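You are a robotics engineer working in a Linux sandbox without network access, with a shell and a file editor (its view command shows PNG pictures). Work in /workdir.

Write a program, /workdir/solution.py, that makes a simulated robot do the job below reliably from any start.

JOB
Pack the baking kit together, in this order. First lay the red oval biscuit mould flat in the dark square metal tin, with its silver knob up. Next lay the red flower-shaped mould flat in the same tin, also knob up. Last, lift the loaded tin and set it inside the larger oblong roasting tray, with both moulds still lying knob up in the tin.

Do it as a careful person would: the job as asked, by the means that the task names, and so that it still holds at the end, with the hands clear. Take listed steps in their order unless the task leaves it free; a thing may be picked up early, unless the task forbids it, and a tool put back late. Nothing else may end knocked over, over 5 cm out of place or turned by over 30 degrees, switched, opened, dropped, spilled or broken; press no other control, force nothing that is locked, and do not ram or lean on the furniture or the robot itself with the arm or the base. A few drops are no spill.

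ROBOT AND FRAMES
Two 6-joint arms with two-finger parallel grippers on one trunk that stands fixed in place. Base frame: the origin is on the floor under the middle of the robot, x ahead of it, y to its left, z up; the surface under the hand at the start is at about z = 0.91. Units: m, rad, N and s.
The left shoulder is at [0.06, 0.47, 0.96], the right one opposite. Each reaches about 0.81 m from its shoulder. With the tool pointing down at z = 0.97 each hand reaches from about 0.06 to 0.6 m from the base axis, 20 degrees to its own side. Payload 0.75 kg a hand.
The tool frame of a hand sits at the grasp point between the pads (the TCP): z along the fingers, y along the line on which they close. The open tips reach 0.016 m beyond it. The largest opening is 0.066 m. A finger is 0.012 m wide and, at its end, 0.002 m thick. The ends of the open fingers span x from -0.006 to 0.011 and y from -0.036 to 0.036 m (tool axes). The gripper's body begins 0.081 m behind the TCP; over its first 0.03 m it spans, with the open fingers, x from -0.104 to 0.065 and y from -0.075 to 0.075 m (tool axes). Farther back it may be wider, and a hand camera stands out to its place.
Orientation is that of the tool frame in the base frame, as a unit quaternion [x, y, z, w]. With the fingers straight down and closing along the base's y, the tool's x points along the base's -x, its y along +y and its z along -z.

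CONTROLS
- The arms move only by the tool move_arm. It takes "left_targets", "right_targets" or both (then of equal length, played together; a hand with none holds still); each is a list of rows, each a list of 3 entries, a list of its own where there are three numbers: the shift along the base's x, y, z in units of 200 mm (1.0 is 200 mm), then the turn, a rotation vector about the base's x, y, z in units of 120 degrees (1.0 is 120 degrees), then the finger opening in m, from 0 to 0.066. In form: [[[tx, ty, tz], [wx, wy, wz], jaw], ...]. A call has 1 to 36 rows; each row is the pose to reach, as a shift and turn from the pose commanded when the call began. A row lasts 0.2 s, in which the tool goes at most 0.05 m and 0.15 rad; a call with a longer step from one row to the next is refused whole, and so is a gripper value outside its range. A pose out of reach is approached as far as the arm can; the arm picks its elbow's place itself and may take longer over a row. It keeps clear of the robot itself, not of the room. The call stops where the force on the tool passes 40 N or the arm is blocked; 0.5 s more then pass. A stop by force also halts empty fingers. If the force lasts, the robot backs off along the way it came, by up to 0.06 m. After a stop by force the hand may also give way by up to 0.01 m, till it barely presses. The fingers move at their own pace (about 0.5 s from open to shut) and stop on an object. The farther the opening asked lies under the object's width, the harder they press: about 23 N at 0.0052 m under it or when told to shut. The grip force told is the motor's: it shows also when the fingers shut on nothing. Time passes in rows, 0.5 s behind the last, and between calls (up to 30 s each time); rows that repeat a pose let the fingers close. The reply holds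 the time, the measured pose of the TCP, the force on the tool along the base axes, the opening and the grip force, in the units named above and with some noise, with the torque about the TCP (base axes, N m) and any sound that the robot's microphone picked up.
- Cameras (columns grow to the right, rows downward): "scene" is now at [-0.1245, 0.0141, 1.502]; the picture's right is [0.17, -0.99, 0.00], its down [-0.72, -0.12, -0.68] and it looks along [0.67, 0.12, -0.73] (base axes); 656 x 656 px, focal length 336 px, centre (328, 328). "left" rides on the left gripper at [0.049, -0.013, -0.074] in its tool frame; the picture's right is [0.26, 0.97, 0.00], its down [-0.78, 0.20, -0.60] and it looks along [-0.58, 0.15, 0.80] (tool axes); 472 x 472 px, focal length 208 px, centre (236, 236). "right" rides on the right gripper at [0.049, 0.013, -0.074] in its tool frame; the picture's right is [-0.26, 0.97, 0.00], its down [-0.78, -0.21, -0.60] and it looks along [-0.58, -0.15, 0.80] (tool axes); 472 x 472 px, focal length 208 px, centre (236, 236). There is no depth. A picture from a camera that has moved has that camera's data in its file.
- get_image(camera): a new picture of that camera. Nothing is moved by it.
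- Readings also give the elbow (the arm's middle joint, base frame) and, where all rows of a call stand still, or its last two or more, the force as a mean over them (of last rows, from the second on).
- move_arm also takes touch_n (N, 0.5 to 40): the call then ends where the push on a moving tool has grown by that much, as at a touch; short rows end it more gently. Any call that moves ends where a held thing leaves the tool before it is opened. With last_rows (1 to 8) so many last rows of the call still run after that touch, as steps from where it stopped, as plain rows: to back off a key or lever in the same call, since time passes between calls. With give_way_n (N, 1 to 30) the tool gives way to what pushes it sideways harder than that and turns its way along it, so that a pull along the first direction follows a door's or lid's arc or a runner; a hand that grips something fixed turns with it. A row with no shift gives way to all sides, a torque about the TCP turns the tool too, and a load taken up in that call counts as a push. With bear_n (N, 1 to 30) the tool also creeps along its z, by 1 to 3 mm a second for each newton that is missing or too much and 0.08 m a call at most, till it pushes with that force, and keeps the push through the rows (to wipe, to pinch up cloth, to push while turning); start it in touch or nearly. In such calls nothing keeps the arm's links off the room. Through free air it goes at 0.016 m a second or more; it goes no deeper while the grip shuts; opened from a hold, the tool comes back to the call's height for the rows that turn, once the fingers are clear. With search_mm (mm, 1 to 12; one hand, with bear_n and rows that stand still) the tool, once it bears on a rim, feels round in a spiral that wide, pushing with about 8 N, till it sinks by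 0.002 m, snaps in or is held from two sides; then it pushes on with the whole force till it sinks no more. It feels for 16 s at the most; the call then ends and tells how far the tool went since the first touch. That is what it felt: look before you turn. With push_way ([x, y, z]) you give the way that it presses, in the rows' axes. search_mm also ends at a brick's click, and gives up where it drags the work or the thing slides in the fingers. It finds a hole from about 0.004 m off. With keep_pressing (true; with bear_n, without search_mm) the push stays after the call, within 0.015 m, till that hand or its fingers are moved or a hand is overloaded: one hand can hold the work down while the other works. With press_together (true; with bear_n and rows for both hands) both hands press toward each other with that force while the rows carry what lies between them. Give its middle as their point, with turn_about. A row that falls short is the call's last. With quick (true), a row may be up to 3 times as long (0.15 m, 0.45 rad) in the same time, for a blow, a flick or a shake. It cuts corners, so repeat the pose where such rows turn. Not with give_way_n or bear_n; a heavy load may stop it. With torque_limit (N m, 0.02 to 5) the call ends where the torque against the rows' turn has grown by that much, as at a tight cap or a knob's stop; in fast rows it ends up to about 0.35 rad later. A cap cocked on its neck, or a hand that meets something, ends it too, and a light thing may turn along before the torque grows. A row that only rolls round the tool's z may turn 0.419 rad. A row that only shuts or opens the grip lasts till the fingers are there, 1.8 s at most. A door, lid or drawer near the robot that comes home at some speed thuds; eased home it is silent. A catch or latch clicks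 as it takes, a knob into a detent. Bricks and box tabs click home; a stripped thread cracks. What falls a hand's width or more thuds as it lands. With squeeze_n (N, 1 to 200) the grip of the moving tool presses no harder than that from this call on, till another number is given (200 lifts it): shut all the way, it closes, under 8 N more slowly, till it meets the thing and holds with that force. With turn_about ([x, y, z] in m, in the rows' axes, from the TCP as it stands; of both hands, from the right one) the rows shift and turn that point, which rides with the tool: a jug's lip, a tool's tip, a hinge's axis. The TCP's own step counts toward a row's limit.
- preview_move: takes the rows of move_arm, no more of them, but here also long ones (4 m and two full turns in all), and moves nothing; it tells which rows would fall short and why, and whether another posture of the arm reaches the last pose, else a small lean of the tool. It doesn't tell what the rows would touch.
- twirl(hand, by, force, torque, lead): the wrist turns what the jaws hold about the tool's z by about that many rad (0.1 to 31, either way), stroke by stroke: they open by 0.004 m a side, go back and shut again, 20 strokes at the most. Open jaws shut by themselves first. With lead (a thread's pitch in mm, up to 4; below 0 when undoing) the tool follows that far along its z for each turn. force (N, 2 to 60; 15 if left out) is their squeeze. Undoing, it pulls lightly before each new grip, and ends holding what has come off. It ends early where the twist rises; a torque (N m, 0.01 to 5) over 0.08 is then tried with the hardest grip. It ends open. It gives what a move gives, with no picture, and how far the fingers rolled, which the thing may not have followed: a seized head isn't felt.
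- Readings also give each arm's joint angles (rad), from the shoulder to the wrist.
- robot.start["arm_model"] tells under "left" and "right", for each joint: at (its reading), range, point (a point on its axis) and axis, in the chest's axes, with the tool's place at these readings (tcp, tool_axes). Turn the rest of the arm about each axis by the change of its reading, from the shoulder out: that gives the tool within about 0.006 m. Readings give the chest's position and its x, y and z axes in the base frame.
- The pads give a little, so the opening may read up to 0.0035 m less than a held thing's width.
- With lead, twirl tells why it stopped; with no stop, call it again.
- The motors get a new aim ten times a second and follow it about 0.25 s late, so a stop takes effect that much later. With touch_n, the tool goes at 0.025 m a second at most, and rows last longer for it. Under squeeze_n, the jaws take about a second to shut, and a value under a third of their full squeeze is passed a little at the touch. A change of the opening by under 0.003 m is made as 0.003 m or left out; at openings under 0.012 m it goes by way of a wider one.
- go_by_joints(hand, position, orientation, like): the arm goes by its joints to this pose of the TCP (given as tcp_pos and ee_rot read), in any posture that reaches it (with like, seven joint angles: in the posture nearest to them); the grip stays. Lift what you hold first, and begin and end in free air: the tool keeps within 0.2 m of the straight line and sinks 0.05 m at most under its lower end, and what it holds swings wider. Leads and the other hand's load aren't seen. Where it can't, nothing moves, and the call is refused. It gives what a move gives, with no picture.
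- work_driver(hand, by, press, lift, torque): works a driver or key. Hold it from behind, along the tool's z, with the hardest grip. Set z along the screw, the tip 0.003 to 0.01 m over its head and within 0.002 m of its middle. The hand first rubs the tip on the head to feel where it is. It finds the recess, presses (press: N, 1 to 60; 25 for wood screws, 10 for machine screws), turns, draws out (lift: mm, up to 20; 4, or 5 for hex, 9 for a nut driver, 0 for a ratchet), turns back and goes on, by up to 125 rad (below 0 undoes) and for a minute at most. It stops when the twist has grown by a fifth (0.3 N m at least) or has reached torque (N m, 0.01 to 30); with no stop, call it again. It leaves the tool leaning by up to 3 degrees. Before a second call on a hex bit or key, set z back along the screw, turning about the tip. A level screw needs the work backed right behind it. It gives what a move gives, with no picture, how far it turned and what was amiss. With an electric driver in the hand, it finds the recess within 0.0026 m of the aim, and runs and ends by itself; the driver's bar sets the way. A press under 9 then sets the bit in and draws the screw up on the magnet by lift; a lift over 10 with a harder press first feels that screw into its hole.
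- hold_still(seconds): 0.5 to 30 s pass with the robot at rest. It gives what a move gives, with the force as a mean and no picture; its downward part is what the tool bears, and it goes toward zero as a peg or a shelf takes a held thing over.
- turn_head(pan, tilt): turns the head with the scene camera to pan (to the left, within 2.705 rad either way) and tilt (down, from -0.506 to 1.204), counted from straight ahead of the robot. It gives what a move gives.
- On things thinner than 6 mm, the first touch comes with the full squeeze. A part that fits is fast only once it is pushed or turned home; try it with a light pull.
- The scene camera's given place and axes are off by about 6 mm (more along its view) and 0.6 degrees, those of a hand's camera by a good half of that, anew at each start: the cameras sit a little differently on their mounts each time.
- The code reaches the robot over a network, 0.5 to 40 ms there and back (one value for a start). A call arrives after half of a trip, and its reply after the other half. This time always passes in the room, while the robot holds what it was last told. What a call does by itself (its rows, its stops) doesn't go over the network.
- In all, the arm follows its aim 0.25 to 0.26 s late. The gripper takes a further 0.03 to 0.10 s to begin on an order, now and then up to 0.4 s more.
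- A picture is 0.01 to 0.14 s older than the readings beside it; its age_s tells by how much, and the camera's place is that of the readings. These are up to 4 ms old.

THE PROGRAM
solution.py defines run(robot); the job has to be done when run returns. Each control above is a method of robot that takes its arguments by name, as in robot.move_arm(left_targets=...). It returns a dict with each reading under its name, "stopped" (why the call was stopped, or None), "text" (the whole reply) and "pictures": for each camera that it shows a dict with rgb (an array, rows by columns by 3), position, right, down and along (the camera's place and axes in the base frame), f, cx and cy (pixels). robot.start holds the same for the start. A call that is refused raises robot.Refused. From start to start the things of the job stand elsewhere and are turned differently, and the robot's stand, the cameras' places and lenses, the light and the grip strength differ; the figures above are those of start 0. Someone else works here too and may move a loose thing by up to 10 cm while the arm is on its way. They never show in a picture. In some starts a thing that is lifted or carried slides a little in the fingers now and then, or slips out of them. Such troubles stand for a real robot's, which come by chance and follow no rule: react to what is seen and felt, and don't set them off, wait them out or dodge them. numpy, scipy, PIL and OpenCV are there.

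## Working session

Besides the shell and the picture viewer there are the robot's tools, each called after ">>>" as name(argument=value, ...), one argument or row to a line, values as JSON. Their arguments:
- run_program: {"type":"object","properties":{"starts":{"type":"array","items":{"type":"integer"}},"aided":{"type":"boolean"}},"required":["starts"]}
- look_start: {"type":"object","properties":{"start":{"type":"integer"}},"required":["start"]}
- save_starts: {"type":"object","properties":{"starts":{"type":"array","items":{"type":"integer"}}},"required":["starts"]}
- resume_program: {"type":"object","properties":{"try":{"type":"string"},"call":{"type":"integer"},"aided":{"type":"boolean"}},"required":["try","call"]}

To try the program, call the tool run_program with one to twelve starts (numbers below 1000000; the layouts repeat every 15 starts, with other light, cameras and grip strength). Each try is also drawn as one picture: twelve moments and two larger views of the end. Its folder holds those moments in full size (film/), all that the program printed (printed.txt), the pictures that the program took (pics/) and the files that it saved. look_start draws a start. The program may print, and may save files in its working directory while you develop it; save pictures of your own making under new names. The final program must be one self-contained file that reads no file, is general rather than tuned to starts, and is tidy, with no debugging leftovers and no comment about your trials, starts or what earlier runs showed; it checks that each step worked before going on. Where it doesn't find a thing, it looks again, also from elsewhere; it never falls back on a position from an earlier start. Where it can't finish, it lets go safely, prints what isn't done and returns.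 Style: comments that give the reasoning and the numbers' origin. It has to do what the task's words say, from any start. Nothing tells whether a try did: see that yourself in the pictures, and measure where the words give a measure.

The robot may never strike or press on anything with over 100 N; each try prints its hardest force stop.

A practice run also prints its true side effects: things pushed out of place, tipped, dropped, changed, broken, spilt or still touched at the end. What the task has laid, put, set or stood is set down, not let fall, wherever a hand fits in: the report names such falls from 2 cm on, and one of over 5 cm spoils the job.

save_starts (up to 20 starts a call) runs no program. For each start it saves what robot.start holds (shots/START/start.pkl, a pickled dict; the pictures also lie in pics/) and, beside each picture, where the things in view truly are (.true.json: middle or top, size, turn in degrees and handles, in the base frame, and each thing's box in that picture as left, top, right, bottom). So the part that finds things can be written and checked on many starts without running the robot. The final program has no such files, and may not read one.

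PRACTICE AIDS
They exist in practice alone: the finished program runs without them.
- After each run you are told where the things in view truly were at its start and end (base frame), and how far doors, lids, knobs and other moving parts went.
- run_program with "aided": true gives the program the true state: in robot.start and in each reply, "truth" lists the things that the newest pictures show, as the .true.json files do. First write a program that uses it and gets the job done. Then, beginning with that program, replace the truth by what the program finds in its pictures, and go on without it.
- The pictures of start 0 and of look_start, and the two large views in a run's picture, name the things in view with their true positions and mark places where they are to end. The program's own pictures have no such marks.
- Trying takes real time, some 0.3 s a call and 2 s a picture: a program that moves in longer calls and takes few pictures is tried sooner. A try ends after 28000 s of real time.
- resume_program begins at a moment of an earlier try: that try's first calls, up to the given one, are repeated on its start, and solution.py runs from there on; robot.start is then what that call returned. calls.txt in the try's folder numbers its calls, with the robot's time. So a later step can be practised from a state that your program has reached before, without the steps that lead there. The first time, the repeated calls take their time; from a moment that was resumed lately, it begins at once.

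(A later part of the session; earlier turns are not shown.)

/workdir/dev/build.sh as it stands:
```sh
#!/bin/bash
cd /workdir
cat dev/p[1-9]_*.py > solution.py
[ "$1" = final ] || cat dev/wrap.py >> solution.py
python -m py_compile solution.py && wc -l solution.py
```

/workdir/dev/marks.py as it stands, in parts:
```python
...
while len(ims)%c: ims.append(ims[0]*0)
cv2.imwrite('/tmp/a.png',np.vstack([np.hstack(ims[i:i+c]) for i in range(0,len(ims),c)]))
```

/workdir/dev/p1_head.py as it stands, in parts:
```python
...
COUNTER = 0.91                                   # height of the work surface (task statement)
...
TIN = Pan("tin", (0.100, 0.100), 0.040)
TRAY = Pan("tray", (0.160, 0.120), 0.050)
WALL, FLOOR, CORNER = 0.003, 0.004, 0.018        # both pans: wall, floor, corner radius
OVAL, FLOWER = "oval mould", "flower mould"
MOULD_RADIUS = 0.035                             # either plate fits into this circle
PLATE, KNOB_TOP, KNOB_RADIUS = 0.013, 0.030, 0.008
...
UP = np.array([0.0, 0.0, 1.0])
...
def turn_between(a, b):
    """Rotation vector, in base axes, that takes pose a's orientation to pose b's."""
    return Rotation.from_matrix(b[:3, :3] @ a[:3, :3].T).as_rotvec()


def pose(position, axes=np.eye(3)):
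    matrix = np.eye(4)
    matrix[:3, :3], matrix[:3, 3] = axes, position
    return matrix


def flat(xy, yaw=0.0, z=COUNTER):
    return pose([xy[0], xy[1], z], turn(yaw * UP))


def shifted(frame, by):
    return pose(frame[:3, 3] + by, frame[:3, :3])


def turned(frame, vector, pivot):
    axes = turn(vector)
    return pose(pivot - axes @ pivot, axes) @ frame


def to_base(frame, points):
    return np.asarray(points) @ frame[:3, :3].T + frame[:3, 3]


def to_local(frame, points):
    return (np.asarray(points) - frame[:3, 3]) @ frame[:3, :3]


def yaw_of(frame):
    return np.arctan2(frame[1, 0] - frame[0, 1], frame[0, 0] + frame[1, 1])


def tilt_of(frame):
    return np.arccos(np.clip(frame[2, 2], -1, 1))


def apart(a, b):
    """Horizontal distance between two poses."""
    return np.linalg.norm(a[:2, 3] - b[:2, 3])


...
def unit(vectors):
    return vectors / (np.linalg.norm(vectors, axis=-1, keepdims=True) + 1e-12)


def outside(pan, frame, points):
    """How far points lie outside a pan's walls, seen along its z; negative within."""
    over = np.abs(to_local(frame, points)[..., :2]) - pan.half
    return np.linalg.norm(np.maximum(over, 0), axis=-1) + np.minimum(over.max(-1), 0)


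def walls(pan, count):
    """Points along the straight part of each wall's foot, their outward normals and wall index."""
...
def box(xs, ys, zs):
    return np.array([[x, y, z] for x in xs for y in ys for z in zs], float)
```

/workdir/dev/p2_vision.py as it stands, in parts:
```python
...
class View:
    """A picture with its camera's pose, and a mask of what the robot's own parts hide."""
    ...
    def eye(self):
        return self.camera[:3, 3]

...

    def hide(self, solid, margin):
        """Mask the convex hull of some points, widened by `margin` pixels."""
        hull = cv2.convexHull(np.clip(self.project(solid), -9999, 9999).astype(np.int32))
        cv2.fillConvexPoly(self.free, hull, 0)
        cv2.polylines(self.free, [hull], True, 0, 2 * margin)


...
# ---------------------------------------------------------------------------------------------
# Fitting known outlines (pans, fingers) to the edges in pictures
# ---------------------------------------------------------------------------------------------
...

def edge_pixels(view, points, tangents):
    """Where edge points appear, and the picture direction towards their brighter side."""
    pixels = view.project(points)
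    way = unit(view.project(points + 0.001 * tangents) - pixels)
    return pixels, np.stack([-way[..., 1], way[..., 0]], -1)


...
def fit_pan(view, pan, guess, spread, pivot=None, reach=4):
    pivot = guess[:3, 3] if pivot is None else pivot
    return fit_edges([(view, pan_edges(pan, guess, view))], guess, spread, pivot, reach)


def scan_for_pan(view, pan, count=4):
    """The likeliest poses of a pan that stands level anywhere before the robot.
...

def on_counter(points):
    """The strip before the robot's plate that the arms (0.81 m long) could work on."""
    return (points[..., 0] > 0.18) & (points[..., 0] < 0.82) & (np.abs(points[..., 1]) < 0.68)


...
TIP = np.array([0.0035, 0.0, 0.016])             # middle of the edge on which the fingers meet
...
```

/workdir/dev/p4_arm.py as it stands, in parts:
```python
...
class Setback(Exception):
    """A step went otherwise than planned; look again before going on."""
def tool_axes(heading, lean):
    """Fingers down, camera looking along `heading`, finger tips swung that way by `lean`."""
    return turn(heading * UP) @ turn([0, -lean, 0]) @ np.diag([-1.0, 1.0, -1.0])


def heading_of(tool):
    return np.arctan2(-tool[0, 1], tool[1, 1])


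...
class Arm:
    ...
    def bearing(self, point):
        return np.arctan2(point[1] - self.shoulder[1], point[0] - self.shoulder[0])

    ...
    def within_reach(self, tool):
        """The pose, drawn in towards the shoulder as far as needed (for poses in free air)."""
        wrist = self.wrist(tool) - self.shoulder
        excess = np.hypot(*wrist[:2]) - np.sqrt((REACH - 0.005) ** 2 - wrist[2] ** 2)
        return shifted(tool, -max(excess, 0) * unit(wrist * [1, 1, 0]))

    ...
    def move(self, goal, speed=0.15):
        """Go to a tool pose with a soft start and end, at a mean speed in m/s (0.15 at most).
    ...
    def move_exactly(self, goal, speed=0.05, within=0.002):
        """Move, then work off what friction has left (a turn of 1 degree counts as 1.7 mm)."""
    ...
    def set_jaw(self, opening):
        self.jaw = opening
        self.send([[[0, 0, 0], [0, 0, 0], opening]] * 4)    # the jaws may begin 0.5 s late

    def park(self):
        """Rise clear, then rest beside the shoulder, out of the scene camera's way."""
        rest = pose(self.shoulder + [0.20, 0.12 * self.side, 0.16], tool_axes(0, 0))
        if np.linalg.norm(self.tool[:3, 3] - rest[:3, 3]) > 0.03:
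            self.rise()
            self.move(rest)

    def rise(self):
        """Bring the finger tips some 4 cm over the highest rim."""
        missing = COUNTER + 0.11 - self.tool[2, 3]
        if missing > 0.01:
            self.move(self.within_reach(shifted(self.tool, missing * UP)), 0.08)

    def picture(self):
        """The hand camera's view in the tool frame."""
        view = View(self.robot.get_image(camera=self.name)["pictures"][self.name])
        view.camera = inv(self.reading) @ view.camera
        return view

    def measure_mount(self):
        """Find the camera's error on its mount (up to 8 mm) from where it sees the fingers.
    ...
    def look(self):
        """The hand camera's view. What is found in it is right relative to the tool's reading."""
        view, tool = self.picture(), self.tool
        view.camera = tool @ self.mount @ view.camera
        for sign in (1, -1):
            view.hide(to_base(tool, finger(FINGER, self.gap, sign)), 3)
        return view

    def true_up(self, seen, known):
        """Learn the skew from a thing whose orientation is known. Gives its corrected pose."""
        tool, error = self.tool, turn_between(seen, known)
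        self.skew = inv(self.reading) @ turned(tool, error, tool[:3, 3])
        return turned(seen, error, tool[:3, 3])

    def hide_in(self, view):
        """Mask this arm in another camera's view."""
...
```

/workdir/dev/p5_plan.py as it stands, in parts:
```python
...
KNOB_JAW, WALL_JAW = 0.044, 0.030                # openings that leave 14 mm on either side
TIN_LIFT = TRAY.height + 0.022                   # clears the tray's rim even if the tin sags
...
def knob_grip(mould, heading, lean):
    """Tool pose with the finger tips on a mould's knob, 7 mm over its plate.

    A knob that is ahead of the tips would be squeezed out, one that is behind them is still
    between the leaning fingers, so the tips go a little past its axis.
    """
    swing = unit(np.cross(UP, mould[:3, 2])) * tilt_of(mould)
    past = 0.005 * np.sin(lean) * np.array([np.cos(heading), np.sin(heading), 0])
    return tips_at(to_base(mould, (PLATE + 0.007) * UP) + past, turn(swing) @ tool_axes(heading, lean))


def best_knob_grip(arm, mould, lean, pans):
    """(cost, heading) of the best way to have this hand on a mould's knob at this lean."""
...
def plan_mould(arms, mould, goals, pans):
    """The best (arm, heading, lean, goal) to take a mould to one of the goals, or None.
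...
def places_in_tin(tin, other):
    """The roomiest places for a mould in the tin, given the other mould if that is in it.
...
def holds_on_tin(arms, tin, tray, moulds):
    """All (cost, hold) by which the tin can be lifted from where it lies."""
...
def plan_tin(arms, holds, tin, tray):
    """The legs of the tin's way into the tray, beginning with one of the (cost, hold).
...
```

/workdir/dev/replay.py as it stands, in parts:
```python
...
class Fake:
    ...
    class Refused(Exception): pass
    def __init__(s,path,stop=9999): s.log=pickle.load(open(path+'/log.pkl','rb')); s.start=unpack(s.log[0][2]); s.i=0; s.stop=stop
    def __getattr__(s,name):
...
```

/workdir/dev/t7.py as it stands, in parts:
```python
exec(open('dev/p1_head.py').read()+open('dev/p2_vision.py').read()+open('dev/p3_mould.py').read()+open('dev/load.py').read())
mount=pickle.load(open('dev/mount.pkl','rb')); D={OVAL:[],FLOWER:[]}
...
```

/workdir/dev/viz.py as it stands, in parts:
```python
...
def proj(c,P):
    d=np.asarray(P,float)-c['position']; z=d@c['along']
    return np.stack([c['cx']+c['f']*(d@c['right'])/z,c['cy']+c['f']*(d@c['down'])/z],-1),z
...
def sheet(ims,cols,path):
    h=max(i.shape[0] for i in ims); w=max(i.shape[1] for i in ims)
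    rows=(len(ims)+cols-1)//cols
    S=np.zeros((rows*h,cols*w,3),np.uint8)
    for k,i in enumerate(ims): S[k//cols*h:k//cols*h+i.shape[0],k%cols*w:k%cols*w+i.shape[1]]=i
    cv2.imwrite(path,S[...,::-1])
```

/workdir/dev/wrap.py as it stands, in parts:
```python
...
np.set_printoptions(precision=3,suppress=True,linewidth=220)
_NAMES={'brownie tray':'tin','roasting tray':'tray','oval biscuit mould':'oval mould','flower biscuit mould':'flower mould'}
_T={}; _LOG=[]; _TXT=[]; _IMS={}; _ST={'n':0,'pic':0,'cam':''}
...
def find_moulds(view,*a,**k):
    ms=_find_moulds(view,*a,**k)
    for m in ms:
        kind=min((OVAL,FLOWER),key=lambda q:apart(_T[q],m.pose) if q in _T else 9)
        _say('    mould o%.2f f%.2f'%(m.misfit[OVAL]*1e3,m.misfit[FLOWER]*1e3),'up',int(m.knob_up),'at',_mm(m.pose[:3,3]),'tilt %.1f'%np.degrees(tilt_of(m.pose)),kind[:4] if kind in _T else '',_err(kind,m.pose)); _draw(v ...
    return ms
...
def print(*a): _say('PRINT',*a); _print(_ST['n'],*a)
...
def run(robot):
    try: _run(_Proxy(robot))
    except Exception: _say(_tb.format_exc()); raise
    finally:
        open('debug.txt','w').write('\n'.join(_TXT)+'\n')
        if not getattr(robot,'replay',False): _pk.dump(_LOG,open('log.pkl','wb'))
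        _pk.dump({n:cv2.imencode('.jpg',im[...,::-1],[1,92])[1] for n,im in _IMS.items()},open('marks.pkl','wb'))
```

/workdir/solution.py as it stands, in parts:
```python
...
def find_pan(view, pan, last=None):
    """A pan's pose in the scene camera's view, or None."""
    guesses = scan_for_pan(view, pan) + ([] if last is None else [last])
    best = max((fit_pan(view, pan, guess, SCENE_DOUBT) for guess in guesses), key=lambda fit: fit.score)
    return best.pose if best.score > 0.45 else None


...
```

View /workdir/runs/005_start1/film.png

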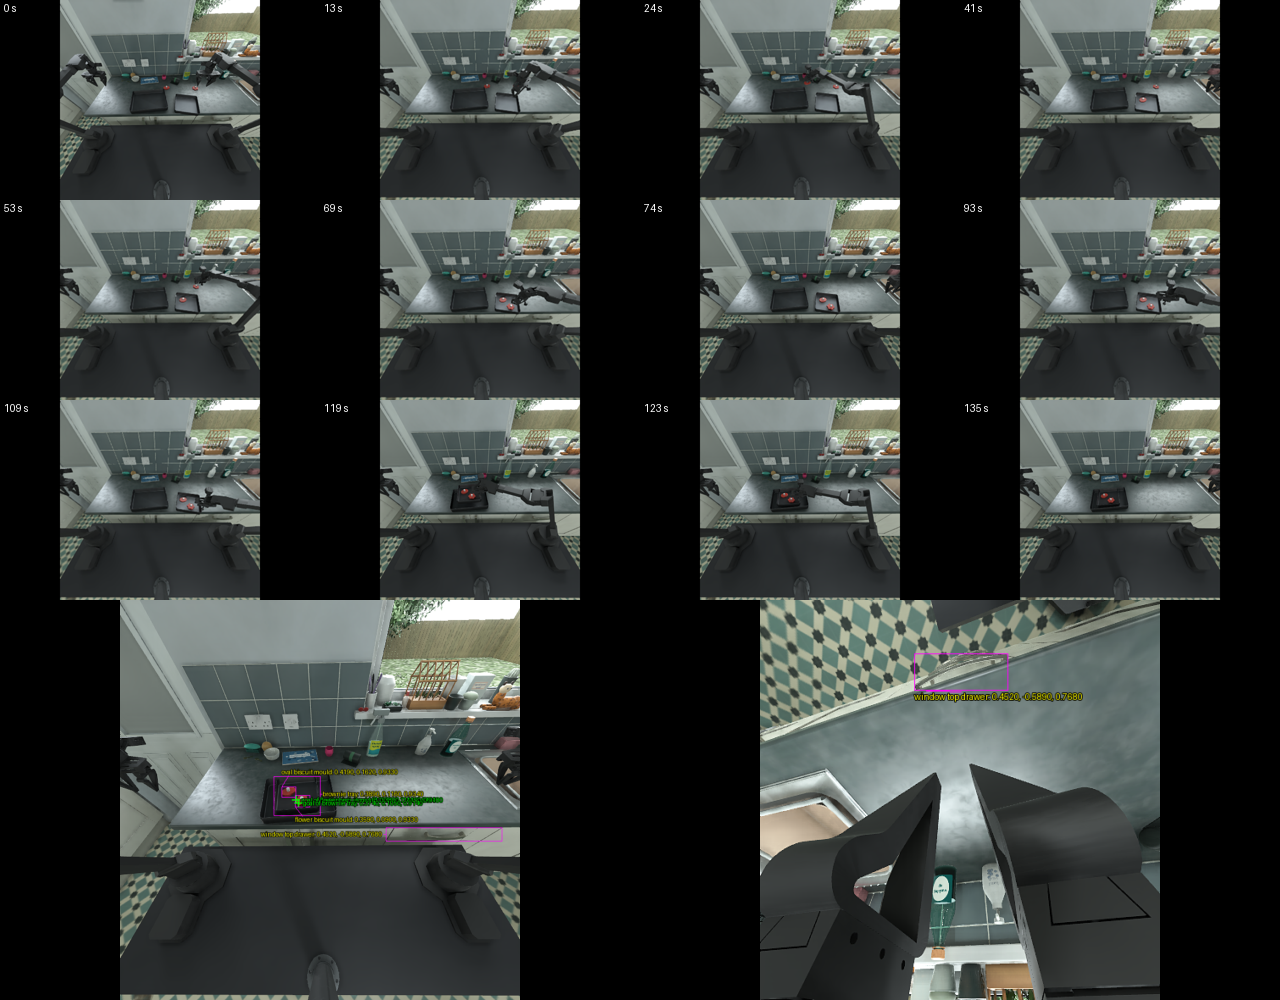

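```bash
cd /workdir; cat > dev/zoom.py <<'E'
import sys,pickle,cv2,numpy as np
sys.path.insert(0,'dev'); from viz import *
log=pickle.load(open(sys.argv[1]+'/log.pkl','rb')); ims=[]
for n in map(int,sys.argv[2:]):
    (c,p),=log[n][2]['pictures'].items(); im=cv2.imdecode(p['rgb'],1)
    if c=='scene':
        for k in range(n,-1,-1):
            t=[t for t in log[k][2].get('truth') or [] if t['name']=='brownie tray']
            if t: break
        u=proj(p,(t[0].get('centre') or t[0]['top']) if t else [.38,.1,.93])[0].astype(int)
        im=cv2.resize(im[u[1]-95:u[1]+95,u[0]-118:u[0]+118],None,fx=2.5,fy=2.5,interpolation=cv2.INTER_CUBIC)
    im=(255*(im/255.)**.6).astype(np.uint8); cv2.putText(im,str(n),(5,22),0,.8,(255,255,0),2); ims.append(im)
sheet(ims,2 if len(ims)<=4 else 3,'/tmp/a.png')
E
python dev/zoom.py runs/005_start1 70 81 85 88 95 75
```

```text
Traceback (most recent call last):
  File "/workdir/dev/zoom.py", line 3, in <module>
    log=pickle.load(open(sys.argv[1]+'/log.pkl','rb')); ims=[]
                    ~~~~^^^^^^^^^^^^^^^^^^^^^^^^^^^^^
FileNotFoundError: [Errno 2] No such file or directory: 'runs/005_start1/log.pkl'
```

View /tmp/a.png

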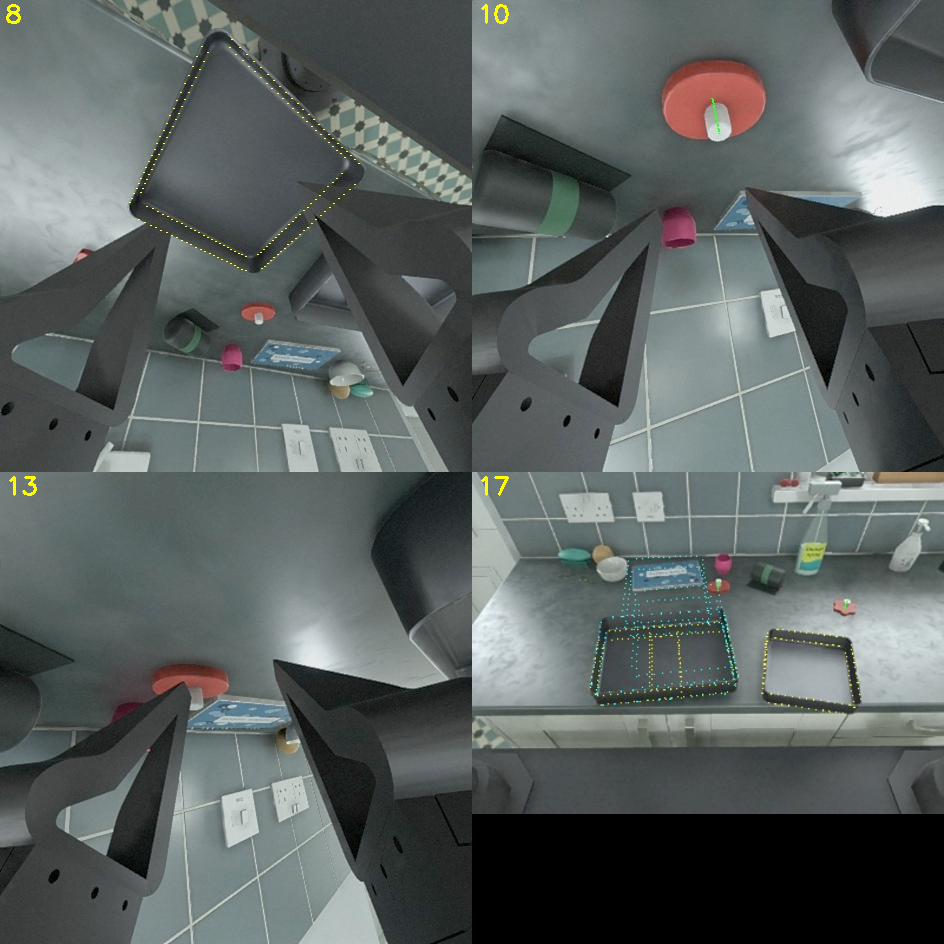

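```bash
cd /workdir; ls -la runs/005_start1 runs/004_start1 runs/003_start1/log.pkl; ls runs/005_start1/pics | head -20; ls runs/005_start1/pics | wc -l; cat runs/005_start1/pics/$(ls runs/005_start1/pics | grep json | tail -1); head -8 runs/005_start1/calls.txt
```

```text
-rw-r--r-- 1 agent agent 13317121 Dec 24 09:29 runs/003_start1/log.pkl

runs/004_start1:
total 1808
drwxr-xr-x  4 agent agent   4096 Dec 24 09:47 .
drwxr-xr-x 13 agent agent   4096 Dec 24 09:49 ..
-rw-r--r--  1 agent agent    518 Jan  1  1970 calls.txt
-rw-r--r--  1 agent agent  11526 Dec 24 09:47 debug.txt
drwxr-xr-x  2 agent agent   4096 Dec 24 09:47 film
-rw-r--r--  1 agent agent 872238 Jan  1  1970 film.png
-rw-r--r--  1 agent agent 883595 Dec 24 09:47 marks.pkl
drwxr-xr-x  2 agent agent   4096 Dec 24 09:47 pics
-rw-r--r--  1 agent agent    311 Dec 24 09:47 printed.txt
-rw-r--r--  1 agent agent  55117 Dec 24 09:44 solution.py

runs/005_start1:
total 2644
drwxr-xr-x  4 agent agent    4096 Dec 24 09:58 .
drwxr-xr-x 13 agent agent    4096 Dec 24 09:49 ..
-rw-r--r--  1 agent agent    1846 Jan  1  1970 calls.txt
-rw-r--r--  1 agent agent   17383 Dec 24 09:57 debug.txt
drwxr-xr-x  2 agent agent    4096 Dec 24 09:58 film
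-rw-r--r--  1 agent agent 1023303 Jan  1  1970 film.png
-rw-r--r--  1 agent agent 1580182 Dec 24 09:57 marks.pkl
drwxr-xr-x  2 agent agent    4096 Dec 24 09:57 pics
-rw-r--r--  1 agent agent     162 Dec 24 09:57 printed.txt
-rw-r--r--  1 agent agent   56489 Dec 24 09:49 solution.py
000_left.json
000_left.png
000_right.json
000_right.png
000_scene.json
000_scene.png
005_scene.json
005_scene.png
007_right.json
007_right.png
010_right.json
010_right.png
012_right.json
012_right.png
017_right.json
017_right.png
025_right.json
025_right.png
033_right.json
033_right.png
54
{"position": [-0.125, -0.0001, 1.4995], "right": [-0.001, -1.0, 0.0], "down": [-0.7518, 0.0008, -0.6594], "along": [0.6594, -0.0007, -0.7518], "f": 260.8, "cx": 328.0, "cy": 328.0, "age_s": 0.027}1 2.6 s move_arm
2 4.5 s move_arm
3 5.5 s turn_head
4 5.5 s get_image
5 10.2 s move_arm
6 10.2 s get_image
7 13.2 s move_arm
8 13.2 s get_image
```

```bash
cd /workdir; sed -i "s/if not getattr(robot,'replay',False):/if getattr(robot,'replay',False) is not True:/" dev/wrap.py; ls runs/005_start1/pics | grep png | tail -9; python - <<'E'
import cv2,numpy as np,glob,sys,json
sys.path.insert(0,'dev'); from viz import *
fs=sorted(glob.glob('runs/005_start1/pics/*.png'))[-8:]; ims=[]
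for f in [fs[0]]+fs[2:4]+fs[5:]:
    im=cv2.imread(f)[...,::-1]
    if 'scene' in f: im=cv2.resize(im[260:390,225:445],None,fx=3,fy=3,interpolation=cv2.INTER_CUBIC)
    ims.append((255*(im/255.)**.6).astype(np.uint8))
sheet(ims,2,'/tmp/a.png')
print([ (json.load(open(f'shots/{s}/pics/000_scene.json'))['f'],json.load(open(f'shots/{s}/pics/000_right.json'))['f']) for s in range(20)])
E
```

```text
074_right.png
086_scene.png
089_right.png
092_right.png
099_scene.png
102_scene.png
104_scene.png
107_scene.png
115_scene.png
[(335.8, 207.8), (260.8, 207.8), (288.3, 207.8), (246.2, 207.8), (272.1, 207.8), (304.5, 207.8), (280.4, 207.8), (280.2, 207.8), (318.2, 207.8), (286.8, 207.8), (258.4, 207.8), (259.5, 207.8), (339.1, 207.8), (274.5, 207.8), (324.9, 207.8), (328.2, 207.8), (332.9, 207.8), (305.1, 207.8), (263.9, 207.8), (280.0, 207.8)]
```

View /tmp/a.png

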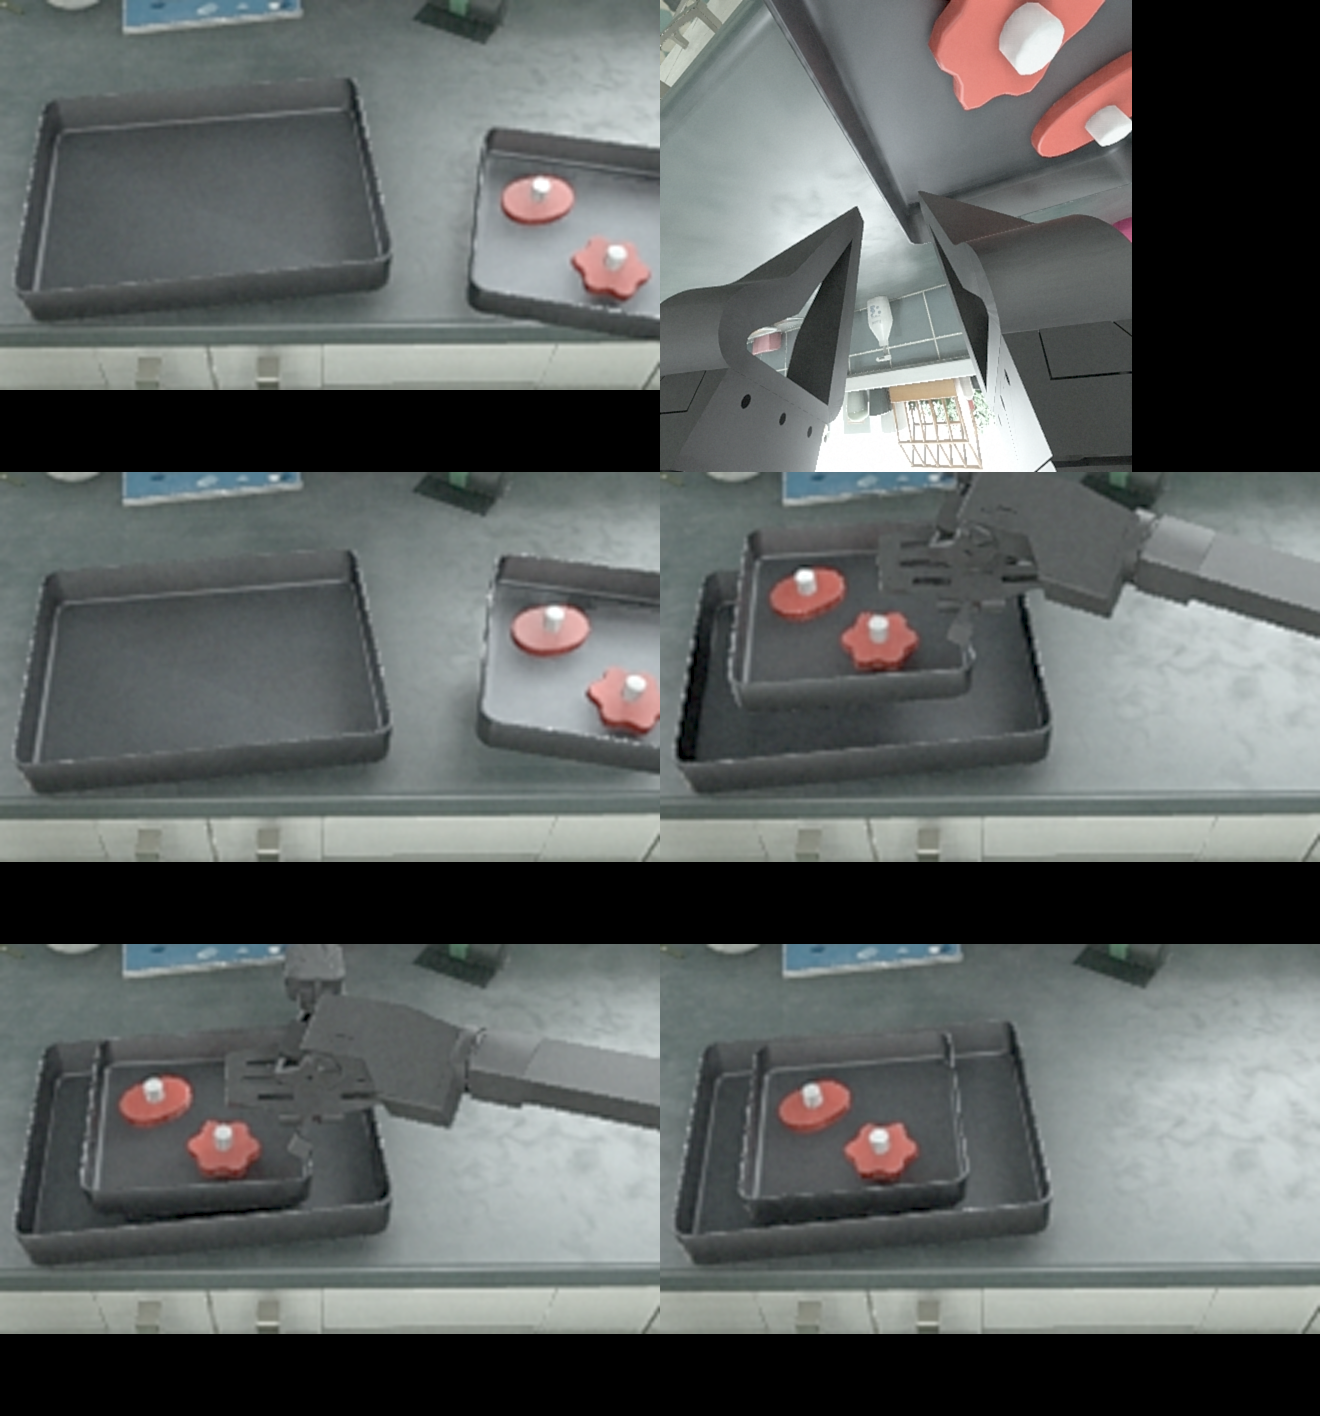

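```bash
cd /workdir
python - <<'E'
p='dev/p1_head.py'; s=open(p).read()
s+='''def corners(pan, frame):
    """A pan's eight corners; every other one, from the first on, lies on its underside."""
    length, width = pan.half
    return to_base(frame, box((-length, length), (-width, width), (0, pan.height)))


def ahead(heading):
    return np.array([np.cos(heading), np.sin(heading), 0.0])


def circle(radius):
    return radius * np.array([ahead(angle) for angle in np.radians(np.arange(0, 360, 15))])


'''
open(p,'w').write(s)

p='dev/p2_vision.py'; s=open(p).read()
s=s.replace('''    def hide(self, solid, margin):''','''    def along_sight(self, frame, rise):
        """A pose slid along the line of sight, which a picture tells least, till it has risen so."""
        ray = frame[:3, 3] - self.eye
        return shifted(frame, ray * rise / ray[2])

    def hide(self, solid, margin):''')
s=s.replace('''def on_counter(points):''','''def find_pan(view, pan, guesses=()):
    """The pose of a pan that stands on the counter, or None."""
    fits = [fit_pan(view, pan, guess, SCENE_DOUBT) for guess in [*scan_for_pan(view, pan), *guesses]]
    best = max(fits, key=lambda fit: fit.score)
    return best.pose if best.score > FOUND else None


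def hide_tray(view, tray):
    """Mask the tray's rim and its near walls: three of its walls would pass for the tin's."""
    foot, normal, _ = walls(TRAY, 2)
    for ends, way in zip(foot.reshape(4, 2, 3), normal[::2]):
        facing = (to_local(tray, view.eye) - ends[0]) @ way > 0
        view.hide(to_base(tray, np.vstack([ends + TRAY.height * UP] + [ends] * int(facing))), 1)


def levelling(view, pans):
    """The likeliest correction of the scene camera's pose that puts these pans on the counter."""
    feet = np.vstack([corners(pan, frame)[::2] for pan, frame in pans])
    rows = np.hstack([np.tile(UP, (len(feet), 1)), np.cross(feet - view.eye, UP)])
    # The feet are fitted to some 4 mm; the camera is stated to be off by 6 mm and 0.01 rad.
    stiffness = np.diag((0.004 / np.repeat([0.006, 0.01], 3)) ** 2)
    fix = np.linalg.solve(rows.T @ rows + stiffness, rows.T @ (COUNTER - feet[:, 2]))
    return shifted(turned(np.eye(4), fix[3:], view.eye), fix[:3])


def on_counter(points):''')
s=s.replace('''

def edge_pixels(''','''FOUND = 0.45                                     # least score: clear steps on half of the outline
# Doubt in a pan's pose before a fit (x, y, z and the turns about them). It follows from the
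# stated errors of the scene camera and of an arm's readings; over a short move the latter change
# by less than half.
SCENE_DOUBT = np.array([0.012, 0.012, 0.012, 0.02, 0.02, 0.04])
ARM_DOUBT = np.array([0.012, 0.012, 0.008, 0.04, 0.04, 0.05])
MOVE_DOUBT = np.array([0.005, 0.005, 0.004, 0.02, 0.02, 0.015])


def edge_pixels(''',1)
open(p,'w').write(s)

p='dev/p4_arm.py'; s=open(p).read()
s=s.replace('''    def picture(self):''','''    def hover(self, point, heading):
        """Go to where the camera sees a whole pan around a point."""
        if self.mount is None:
            self.measure_mount()
        spot = point - 0.05 * ahead(heading) + 0.18 * UP
        self.move(self.within_reach(pose(spot, tool_axes(heading, 0))))

    def picture(self):''')
s=s.replace('''    def true_up(self, seen, known):
        """Learn the skew from a thing whose orientation is known. Gives its corrected pose."""
        tool, error = self.tool, turn_between(seen, known)
        self.skew = inv(self.reading) @ turned(tool, error, tool[:3, 3])
        return turned(seen, error, tool[:3, 3])
''','''    def true_up(self, view, seen, known):
        """Learn the skew from a thing of known orientation; correct the view and what was seen."""
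        fix = turned(np.eye(4), turn_between(seen, known), self.tool[:3, 3])
        self.skew = inv(self.reading) @ fix @ self.tool
        view.camera = fix @ view.camera
        return fix @ seen
''')
s=s.replace('''    def park(self):''','''    def grip(self, width, what):
        """Shut the fingers. The pads give by up to 3.5 mm; shut on nothing they read 0."""
        self.set_jaw(0.0)
        if not max(width - 0.005, 0.001) < self.gap < width + 0.005:
            raise Setback(f"the fingers missed {what}")

    def park(self):''')
open(p,'w').write(s)
p='dev/p5_plan.py'; s=open(p).read()
s=s.replace("np.array([np.cos(heading), np.sin(heading), 0])","ahead(heading)")
open(p,'w').write(s)
E
cat > dev/p6_job.py <<'E'
# ---------------------------------------------------------------------------------------------
# The job
# ---------------------------------------------------------------------------------------------
def level(frame, height=0.0):
    return flat(frame[:2, 3], yaw_of(frame), COUNTER + height)


class Packer:
    def __init__(self, robot):
        self.robot, self.readings = robot, dict(robot.start)
        self.arms = [Arm(robot, name, self.readings) for name in ("right", "left")]
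        self.mount = None                        # the scene camera's error, once measured
        self.tin = self.tray = None              # poses as last seen
        self.moulds = {}
        self.recognised = {}                     # where a hand camera last saw each mould
        self.stowage = None                      # the moulds' places in the tin when it was lifted
        self.laid = set()                        # what has been set down in its place by hand

    def overview(self):
        view = View(self.robot.get_image(camera="scene")["pictures"]["scene"])
        if self.mount is not None:
            view.camera = view.camera @ self.mount
        for arm in self.arms:
            arm.hide_in(view)
        return view

    def find_pans(self, view):
        tray = find_pan(view, TRAY, [] if self.tray is None else [self.tray])
        if tray is None:
            return False
        hide_tray(view, tray)
        tin = find_pan(view, TIN, [] if self.tin is None else [level(self.tin)])
        if tin is None and self.stowage is None:
            return False
        if self.mount is None:
            fix = levelling(view, [(TIN, tin), (TRAY, tray)])
            self.mount = inv(view.camera) @ fix @ view.camera
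            tin, tray, view.camera = fix @ tin, fix @ tray, fix @ view.camera
        self.tray = level(view.along_sight(tray, COUNTER - tray[2, 3]))
        if tin is not None:
            self.tin = level(view.along_sight(tin, COUNTER - tin[2, 3]))
        return True

    def survey(self):
        for arm in self.arms:
            arm.park()
        for pan, tilt in ((0.0, 0.85), (0.3, 0.95), (-0.3, 0.75)):
            self.readings.update(self.robot.turn_head(pan=pan, tilt=tilt))
            view = self.overview()
            if not self.find_pans(view):
                continue
            moulds = find_moulds(view, [(TIN, self.tin), (TRAY, self.tray)], [0.005, 0.02, 0.02])
            if len(moulds) >= 2:
                pair = min(permutations(moulds, 2),
                           key=lambda two: self.unlike(two[0], OVAL) + self.unlike(two[1], FLOWER))
                self.moulds = {OVAL: pair[0].pose, FLOWER: pair[1].pose}
                if self.stowage is not None:
                    self.inspect_load()
                return
        raise Setback("not all four things can be seen")

    def inspect_load(self):
        middle = np.mean([mould[:3, 3] for mould in self.moulds.values()], 0)
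        if outside(TRAY, self.tray, middle) > 0.17:
            return
        arm = min(self.arms, key=lambda arm: np.linalg.norm(arm.shoulder - (middle + self.tray[:3, 3]) / 2))
        self.look_down_on(arm, TRAY, self.tray, self.tray[:3, 3], arm.bearing(middle))
        arm.hover(middle, arm.bearing(middle))
        view = arm.look()
        self.moulds = {kind: self.sight_mould(view, kind, near, [], [0.03, 0.2, 0.2])
                       for kind, near in self.moulds.items()}
        oval, flower = self.moulds[OVAL], self.moulds[FLOWER]
        axes = Rotation.align_vectors([unit(oval[:3, 2] + flower[:3, 2]), unit(flower[:3, 3] - oval[:3, 3])],
                                      [UP, unit(self.stowage[1] - self.stowage[0])])[0].as_matrix()
        guess = pose((oval[:3, 3] + flower[:3, 3]) / 2, axes) @ pose(-self.stowage.mean(0))
        self.tin = fit_pan(view, TIN, guess, [0.008, 0.008, 0.003, 0.02, 0.02, 0.1], reach=8).pose

    def unlike(self, mould, kind):
        known = kind in self.recognised and apart(self.recognised[kind], mould.pose) < 0.04
        return mould.misfit[kind] - 0.005 * known

    def left_to_do(self):
        steps = [kind for kind, mould in self.moulds.items()
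                 if not (kind in self.laid and outside(TIN, self.tin, mould[:3, 3]) < 0)]
        seated = (outside(TRAY, self.tray, self.tin[:3, 3]) < 0 and tilt_of(self.tin) < 0.12
                  and self.tin[2, 3] < COUNTER + 0.025)
        return steps + ([] if seated and TIN.name in self.laid else [TIN.name])

    def refit(self, arm, view, pan, guess, doubt):
        for other in self.arms:
            if other is not arm and apart(other.tool, guess) < 0.2:
                other.hide_in(view)
        fit = fit_pan(view, pan, guess, doubt, arm.tool[:3, 3], 10)
        if fit.score < FOUND:
            raise Setback(f"the {pan.name} isn't where it was")
        return fit.pose

    def look_down_on(self, arm, pan, frame, point, heading):
        arm.hover(point, heading)
        view = arm.look()
        return arm.true_up(view, self.refit(arm, view, pan, frame, ARM_DOUBT), frame), view

    def sight_mould(self, view, kind, near, pans, spread=(0.008, 0.05, 0.05)):
        found = None
        for mould in find_moulds(view, pans, spread, near=near):
            shape = min(mould.misfit, key=mould.misfit.get)
            if mould.misfit[shape] < 0.001:
                self.recognised[shape] = mould.pose
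                found = mould.pose if shape == kind and mould.knob_up else found
        if found is None:
            raise Setback(f"the {kind} isn't where it was")
        return found

    def pack_mould(self, kind):
        tin, tray, mould = self.tin, self.tray, level(self.moulds[kind])
        other_kind = FLOWER if kind == OVAL else OVAL
        other = self.moulds[other_kind]
        other = other if outside(TIN, tin, other[:3, 3]) < 0 else None

        def plan(arms):
            found = plan_mould(arms, mould, places_in_tin(tin, other), [(TIN, tin), (TRAY, tray)])
            if found is None:
                raise Setback(f"the {kind} is out of reach")
            return found

        arm = plan(self.arms)[0]
        tin, view = self.look_down_on(arm, TIN, tin, tin[:3, 3], arm.bearing(tin[:3, 3]))
        pans = [(TIN, tin), (TRAY, tray)]
        if other is not None:
            other = self.sight_mould(view, other_kind, other, pans)
        _, heading, lean, goal = plan([arm])
        arm.jaw = KNOB_JAW
        arm.move(arm.within_reach(shifted(knob_grip(mould, heading, lean), 0.07 * UP - 0.03 * ahead(heading))))
        mould = self.sight_mould(arm.look(), kind, mould, pans)
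        _, heading, lean, goal = plan([arm])
        arm.move(arm.within_reach(shifted(knob_grip(mould, heading, lean), 0.05 * UP)))
        arm.move_exactly(shifted(knob_grip(mould, heading, lean), 0.022 * UP), within=0.005)
        last, mould = mould, self.sight_mould(arm.look(), kind, mould, pans)
        if apart(last, mould) > 0.015:
            raise Setback(f"the {kind} has been moved")
        arm.move_exactly(knob_grip(mould, heading, lean))
        arm.grip(2 * KNOB_RADIUS, f"the {kind}'s knob")
        self.laid.discard(kind)
        spot = inv(tin) @ goal
        path = np.linspace(mould[:3, 3], goal[:3, 3], 30)
        rim = TRAY.height if outside(TRAY, tray, path).min() < MOULD_RADIUS + 0.025 else TIN.height
        arm.move_exactly(arm.within_reach(shifted(arm.tool, (rim + 0.012) * UP)), 0.08, 0.005)
        heading = best_knob_grip(arm, goal, lean, pans)[1]
        arm.move(arm.within_reach(shifted(knob_grip(goal, heading, lean), (rim + 0.012 - FLOOR) * UP)), 0.1)
        view = arm.look()
        plate = to_base(arm.tool, TIP) - 0.007 * UP + circle(MOULD_RADIUS)
        view.hide(np.vstack([plate, plate - PLATE * UP]), 5)
        tin = self.refit(arm, view, TIN, tin, MOVE_DOUBT)
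        goal = tin @ spot
        tool = knob_grip(goal, heading, lean)
        arm.move_exactly(shifted(tool, 0.012 * UP), within=0.004)
        arm.move(shifted(tool, -0.004 * UP), 0.03)
        arm.set_jaw(KNOB_JAW)
        arm.rise()
        mould = self.sight_mould(arm.look(), kind, goal, [(TIN, tin)])
        if tilt_of(inv(tin) @ mould) > 0.2:
            raise Setback(f"the {kind} doesn't lie flat")
        self.laid.add(kind)

    def grip_tin(self, hold):
        arm, tool = hold.arm, self.tin @ hold.grip
        tin, _ = self.look_down_on(arm, TIN, self.tin, np.append(tool[:2, 3], self.tin[2, 3]), heading_of(tool))
        arm.jaw = WALL_JAW
        arm.move(arm.within_reach(tin @ shifted(hold.grip, 0.06 * UP)))
        arm.move_exactly(arm.within_reach(tin @ shifted(hold.grip, 0.044 * UP)), within=0.005)
        tin = self.refit(arm, arm.look(), TIN, tin, MOVE_DOUBT)
        arm.move_exactly(tin @ hold.grip)
        arm.grip(WALL, "the tin's wall")

    def carry(self, hold, goal, speed=0.08, sag=0.03):
        """Bring the held tin to a pose, and see with the scene camera where it has got to."""
        arm = hold.arm
        held = inv(arm.tool) @ self.tin
        try:
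            arm.move_exactly(arm.within_reach(goal @ inv(held)), speed, 0.005)
        finally:
            self.tin = arm.tool @ held
        view = self.overview()
        _extra(arm)
        fit = fit_pan(view, TIN, self.tin, [0.006, 0.006, 0.004, sag, sag, 0.03], arm.tool[:3, 3])
        if fit.score > 0.3:
            self.tin = view.along_sight(fit.pose, ((self.tin - fit.pose) @ hold.grip)[2, 3])
        view.hide(corners(TIN, self.tin), 3)
        if fit_pan(view, TRAY, self.tray, SCENE_DOUBT / 5).score < 0.5:
            tray = find_pan(view, TRAY)
            if tray is None:
                raise Setback("the tray isn't where it was")
            self.tray = level(view.along_sight(tray, COUNTER - tray[2, 3]))
        return np.abs(corners(TIN, self.tin) - corners(TIN, goal)).max()

    def pack_tin(self):
        holds = holds_on_tin(self.arms, self.tin, self.tray, self.moulds.values())
        hold = plan_tin(self.arms, holds, self.tin, self.tray)[0].hold
        self.grip_tin(hold)
        self.laid.discard(TIN.name)
        self.stowage = to_local(self.tin, [mould[:3, 3] for mould in self.moulds.values()]) * [1, 1, 0] + FLOOR * UP
        self.carry(hold, level(self.tin, TIN_LIFT), sag=0.07)
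        for _ in range(6):
            tray, arm = self.tray, hold.arm
            legs = plan_tin(self.arms, [(0, hold)], self.tin, tray)
            goal = level(legs[0].goal, TIN_LIFT)
            if tilt_of(self.tin) > 0.06:
                self.carry(hold, level(self.tin, TIN_LIFT))
            for _ in range(4):
                if self.carry(hold, goal) < (0.007 if len(legs) == 1 else 0.015) or self.tray is not tray:
                    break
            if self.tray is not tray:
                continue
            if len(legs) == 2:
                hold = legs[1].hold
                self.grip_tin(hold)
                held = inv(hold.arm.tool) @ self.tin
                hold.arm.move(shifted(hold.arm.tool, 0.015 * UP), 0.05)
                arm.set_jaw(WALL_JAW)
                arm.move(arm.within_reach(shifted(arm.tool, 0.065 * UP)), 0.08)
                arm.park()
                self.tin = hold.arm.tool @ held
                self.carry(hold, level(self.tin, TIN_LIFT + 0.01), sag=0.07)
                continue
            self.carry(hold, level(goal, FLOOR + 0.015), 0.05)
            arm.move(level(goal, FLOOR - 0.012) @ inv(self.tin) @ arm.tool, 0.03)
            self.tin = legs[0].goal
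            arm.set_jaw(WALL_JAW - 0.01)
            arm.rise()
            self.laid.add(TIN.name)
            return

    def let_go(self):
        for arm in self.arms:
            if arm.jaw == 0:
                arm.set_jaw(WALL_JAW)


def _extra(arm):
    arm.look()


def run(robot):
    packer = Packer(robot)
    for _ in range(7):
        try:
            packer.survey()
            steps = packer.left_to_do()
            if not steps:
                print("The kit is packed.")
                return
            if steps[0] == TIN.name:
                packer.pack_tin()
            else:
                packer.pack_mould(steps[0])
        except Setback as setback:
            print(f"Setback: {setback}.")
            packer.let_go()
E
dev/build.sh
```

```text
1202 solution.py
```

>>> run_program(
  starts=[0,2,3,13],
  aided=true,
)

```text
start 0: the program ran to its end; ended at 191 s after 142 calls; force stops 0; side effects: none; picture: runs/006_start0/film.png
truly, at the start (base frame, m): oval biscuit mould middle [0.58, -0.007, 0.925], turned 123.0 degrees; brownie tray top [0.372, -0.155, 0.914], turned -82.0 degrees; flower biscuit mould middle [0.561, -0.224, 0.925], turned 77.0 degrees; brownie tray middle [0.372, -0.155, 0.93], turned -82.0 degrees; roasting tray top [0.38, 0.277, 0.914], turned 39.0 degrees; roasting tray middle [0.38, 0.277, 0.935], turned 39.0 degrees; bin liner roll middle [0.676, -0.129, 0.938], turned -122.0 degrees; spray trigger middle [0.74, -0.23, 1.123], turned to -0.0 degrees (shut 0.0, open 22.0)
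truly, at the end (base frame, m): oval biscuit mould middle [0.382, 0.324, 0.933], turned 138.0 degrees; brownie tray top [0.379, 0.273, 0.918], turned -51.0 degrees; flower biscuit mould middle [0.373, 0.223, 0.933], turned 127.0 degrees; brownie tray middle [0.379, 0.273, 0.934], turned -51.0 degrees; roasting tray top [0.38, 0.277, 0.914], turned 39.0 degrees; roasting tray middle [0.38, 0.277, 0.935], turned 39.0 degrees; window top drawer middle [0.452, -0.539, 0.768], slid to 0.0 (shut 0.0, open 0.42); small white bowl middle [0.72, 0.348, 0.933], turned -90.0 degrees; gate key middle [0.705, 0.436, 0.911], turned -125.0 degrees
truly, parts that move: spray trigger turns from 0 (shut) to 22 (open) degrees: -0 at the start, -0 to -0 on the way, -0 at the end; window top drawer slides from 0 (shut) to 420 (open) mm: 0 at the start, 0 to 0 on the way, 0 at the end; extractor wall switch turns from -9 (shut) to 9 (open) degrees: -9 at the start, -9 to -9 on the way, -9 at the end; soap plunger slides from 0 (shut) to 14 (open) mm: -0 at the start, -0 to -0 on the way, -0 at the end; left cupboard right door turns from 0 (shut) to 100 (open) degrees: 0 at the start, 0 to 0 on the way, 0 at the end; back door socket right switch turns from -9 (shut) to 9 (open) degrees: -9 at the start, -9 to -9 on the way, -9 at the end; back door socket left switch turns from -9 (shut) to 9 (open) degrees: -9 at the start, -9 to -9 on the way, -9 at the end
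121 Setback: the flower mould isn't where it was.
128 Setback: the flower mould isn't where it was.
135 Setback: the flower mould isn't where it was.
142 Setback: the flower mould isn't where it was.

start 2: the program ran to its end; ended at 160 s after 116 calls; force stops 0; side effects: none; picture: runs/006_start2/film.png
truly, at the start (base frame, m): oval biscuit mould middle [0.598, -0.168, 0.925], turned 179.0 degrees; brownie tray top [0.388, -0.277, 0.914], turned -49.0 degrees; flower biscuit mould middle [0.653, -0.336, 0.925], turned 123.0 degrees; brownie tray middle [0.388, -0.277, 0.93], turned -49.0 degrees; roasting tray top [0.463, 0.165, 0.914], turned 148.0 degrees; roasting tray middle [0.463, 0.165, 0.935], turned 148.0 degrees
truly, at the end (base frame, m): oval biscuit mould middle [0.542, 0.159, 0.933], turned -162.0 degrees; brownie tray top [0.488, 0.153, 0.918], turned -31.0 degrees; flower biscuit mould middle [0.448, 0.139, 0.933], turned 163.0 degrees; brownie tray middle [0.488, 0.153, 0.934], turned -31.0 degrees; roasting tray top [0.463, 0.165, 0.914], turned 148.0 degrees; roasting tray middle [0.463, 0.165, 0.935], turned 148.0 degrees; garden notebook middle [0.775, 0.132, 0.914], turned -82.0 degrees; small white bowl middle [0.77, 0.298, 0.933], turned -90.0 degrees; gate key middle [0.755, 0.386, 0.911], turned -125.0 degrees; window top drawer middle [0.502, -0.589, 0.768], slid to 0.0 (shut 0.0, open 0.42); extractor wall switch middle [0.881, 0.179, 1.084], turned to -9.0 degrees (shut -9.0, open 9.0)
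truly, parts that move: window top drawer slides from 0 (shut) to 420 (open) mm: 0 at the start, 0 to 0 on the way, 0 at the end; spray trigger turns from 0 (shut) to 22 (open) degrees: -0 at the start, -0 to -0 on the way, -0 at the end; soap plunger slides from 0 (shut) to 14 (open) mm: -0 at the start, -0 to -0 on the way, -0 at the end; window second drawer slides from 0 (shut) to 420 (open) mm: 0 at the start, 0 to 0 on the way, 0 at the end; extractor wall switch turns from -9 (shut) to 9 (open) degrees: -9 at the start, -9 to -9 on the way, -9 at the end
116 The kit is packed.

start 3: the program ran to its end; ended at 166 s after 106 calls; force stops 0; side effects: none; picture: runs/006_start3/film.png
truly, at the start (base frame, m): oval biscuit mould middle [0.552, -0.141, 0.925], turned -3.0 degrees; brownie tray top [0.373, -0.213, 0.914], turned 179.0 degrees; flower biscuit mould middle [0.535, -0.26, 0.925], turned -156.0 degrees; brownie tray middle [0.373, -0.213, 0.93], turned 179.0 degrees; roasting tray top [0.438, 0.081, 0.914], turned -171.0 degrees; roasting tray middle [0.438, 0.081, 0.935], turned -171.0 degrees; bin liner roll middle [0.676, -0.179, 0.938], turned -122.0 degrees; spray trigger middle [0.74, -0.28, 1.123], turned to -0.0 degrees (shut 0.0, open 22.0)
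truly, at the end (base frame, m): oval biscuit mould middle [0.413, -0.172, 0.929], turned 5.0 degrees; brownie tray top [0.373, -0.213, 0.914], turned 178.0 degrees; flower biscuit mould middle [0.349, -0.246, 0.929], turned -139.0 degrees; brownie tray middle [0.373, -0.213, 0.93], turned 178.0 degrees; roasting tray top [0.438, 0.081, 0.914], turned -171.0 degrees; roasting tray middle [0.438, 0.081, 0.935], turned -171.0 degrees; bin liner roll middle [0.676, -0.179, 0.938], turned -122.0 degrees
truly, parts that move: spray trigger turns from 0 (shut) to 22 (open) degrees: -0 at the start, -0 to -0 on the way, -0 at the end; window top drawer slides from 0 (shut) to 420 (open) mm: 0 at the start, 0 to 0 on the way, 0 at the end; extractor wall switch turns from -9 (shut) to 9 (open) degrees: -9 at the start, -9 to -9 on the way, -9 at the end; soap plunger slides from 0 (shut) to 14 (open) mm: -0 at the start, -0 to -0 on the way, -0 at the end
70 Setback: the tin isn't where it was.
79 Setback: the tin isn't where it was.
88 Setback: the tin isn't where it was.
97 Setback: the tin isn't where it was.
106 Setback: the tin isn't where it was.

start 13: the program ran to its end; ended at 213 s after 154 calls; force stops 0; side effects: flower biscuit mould was dropped, not set down; flower biscuit mould was let fall 5 cm into its place; picture: runs/006_start13/film.png
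truly, at the start (base frame, m): oval biscuit mould middle [0.572, 0.017, 0.925], turned -109.0 degrees; brownie tray top [0.43, -0.159, 0.914], turned -172.0 degrees; flower biscuit mould middle [0.592, -0.252, 0.925], turned -102.0 degrees; brownie tray middle [0.43, -0.159, 0.93], turned -172.0 degrees; roasting tray top [0.33, 0.169, 0.914], turned 91.0 degrees; roasting tray middle [0.33, 0.169, 0.935], turned 91.0 degrees; bin liner roll middle [0.676, -0.129, 0.938], turned -122.0 degrees; spray trigger middle [0.74, -0.23, 1.123], turned to -0.0 degrees (shut 0.0, open 22.0)
truly, at the end (base frame, m): oval biscuit mould middle [0.386, -0.115, 0.929], turned -127.0 degrees; brownie tray top [0.43, -0.159, 0.914], turned -172.0 degrees; flower biscuit mould middle [0.461, -0.174, 0.929], turned -89.0 degrees; brownie tray middle [0.43, -0.159, 0.93], turned -172.0 degrees; roasting tray top [0.33, 0.169, 0.914], turned 91.0 degrees; bin liner roll middle [0.676, -0.129, 0.938], turned -122.0 degrees; kitchen spray bottle middle [0.74, -0.263, 1.044], turned -90.0 degrees; spray trigger middle [0.74, -0.23, 1.123], turned to -0.0 degrees (shut 0.0, open 22.0); pink measuring cup middle [0.75, 0.0, 0.934], turned -90.0 degrees; roasting tray middle [0.33, 0.169, 0.935], turned 91.0 degrees; red ribbon bow middle [0.824, -0.185, 1.145], turned -90.0 degrees; window top drawer middle [0.452, -0.539, 0.768], slid to 0.0 (shut 0.0, open 0.42); succulent tray middle [0.835, -0.343, 1.149], turned -90.0 degrees
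truly, parts that move: spray trigger turns from 0 (shut) to 22 (open) degrees: -0 at the start, -0 to -0 on the way, -0 at the end; window top drawer slides from 0 (shut) to 420 (open) mm: 0 at the start, 0 to 0 on the way, 0 at the end; extractor wall switch turns from -9 (shut) to 9 (open) degrees: -9 at the start, -9 to -9 on the way, -9 at the end; soap plunger slides from 0 (shut) to 14 (open) mm: -0 at the start, -0 to -0 on the way, -0 at the end
32 Setback: the oval mould isn't where it was.
77 Setback: the tin isn't where it was.
95 Setback: the tin isn't where it was.
114 Setback: the tin isn't where it was.
134 Setback: the tin isn't where it was.
153 Setback: the tin isn't where it was.
```

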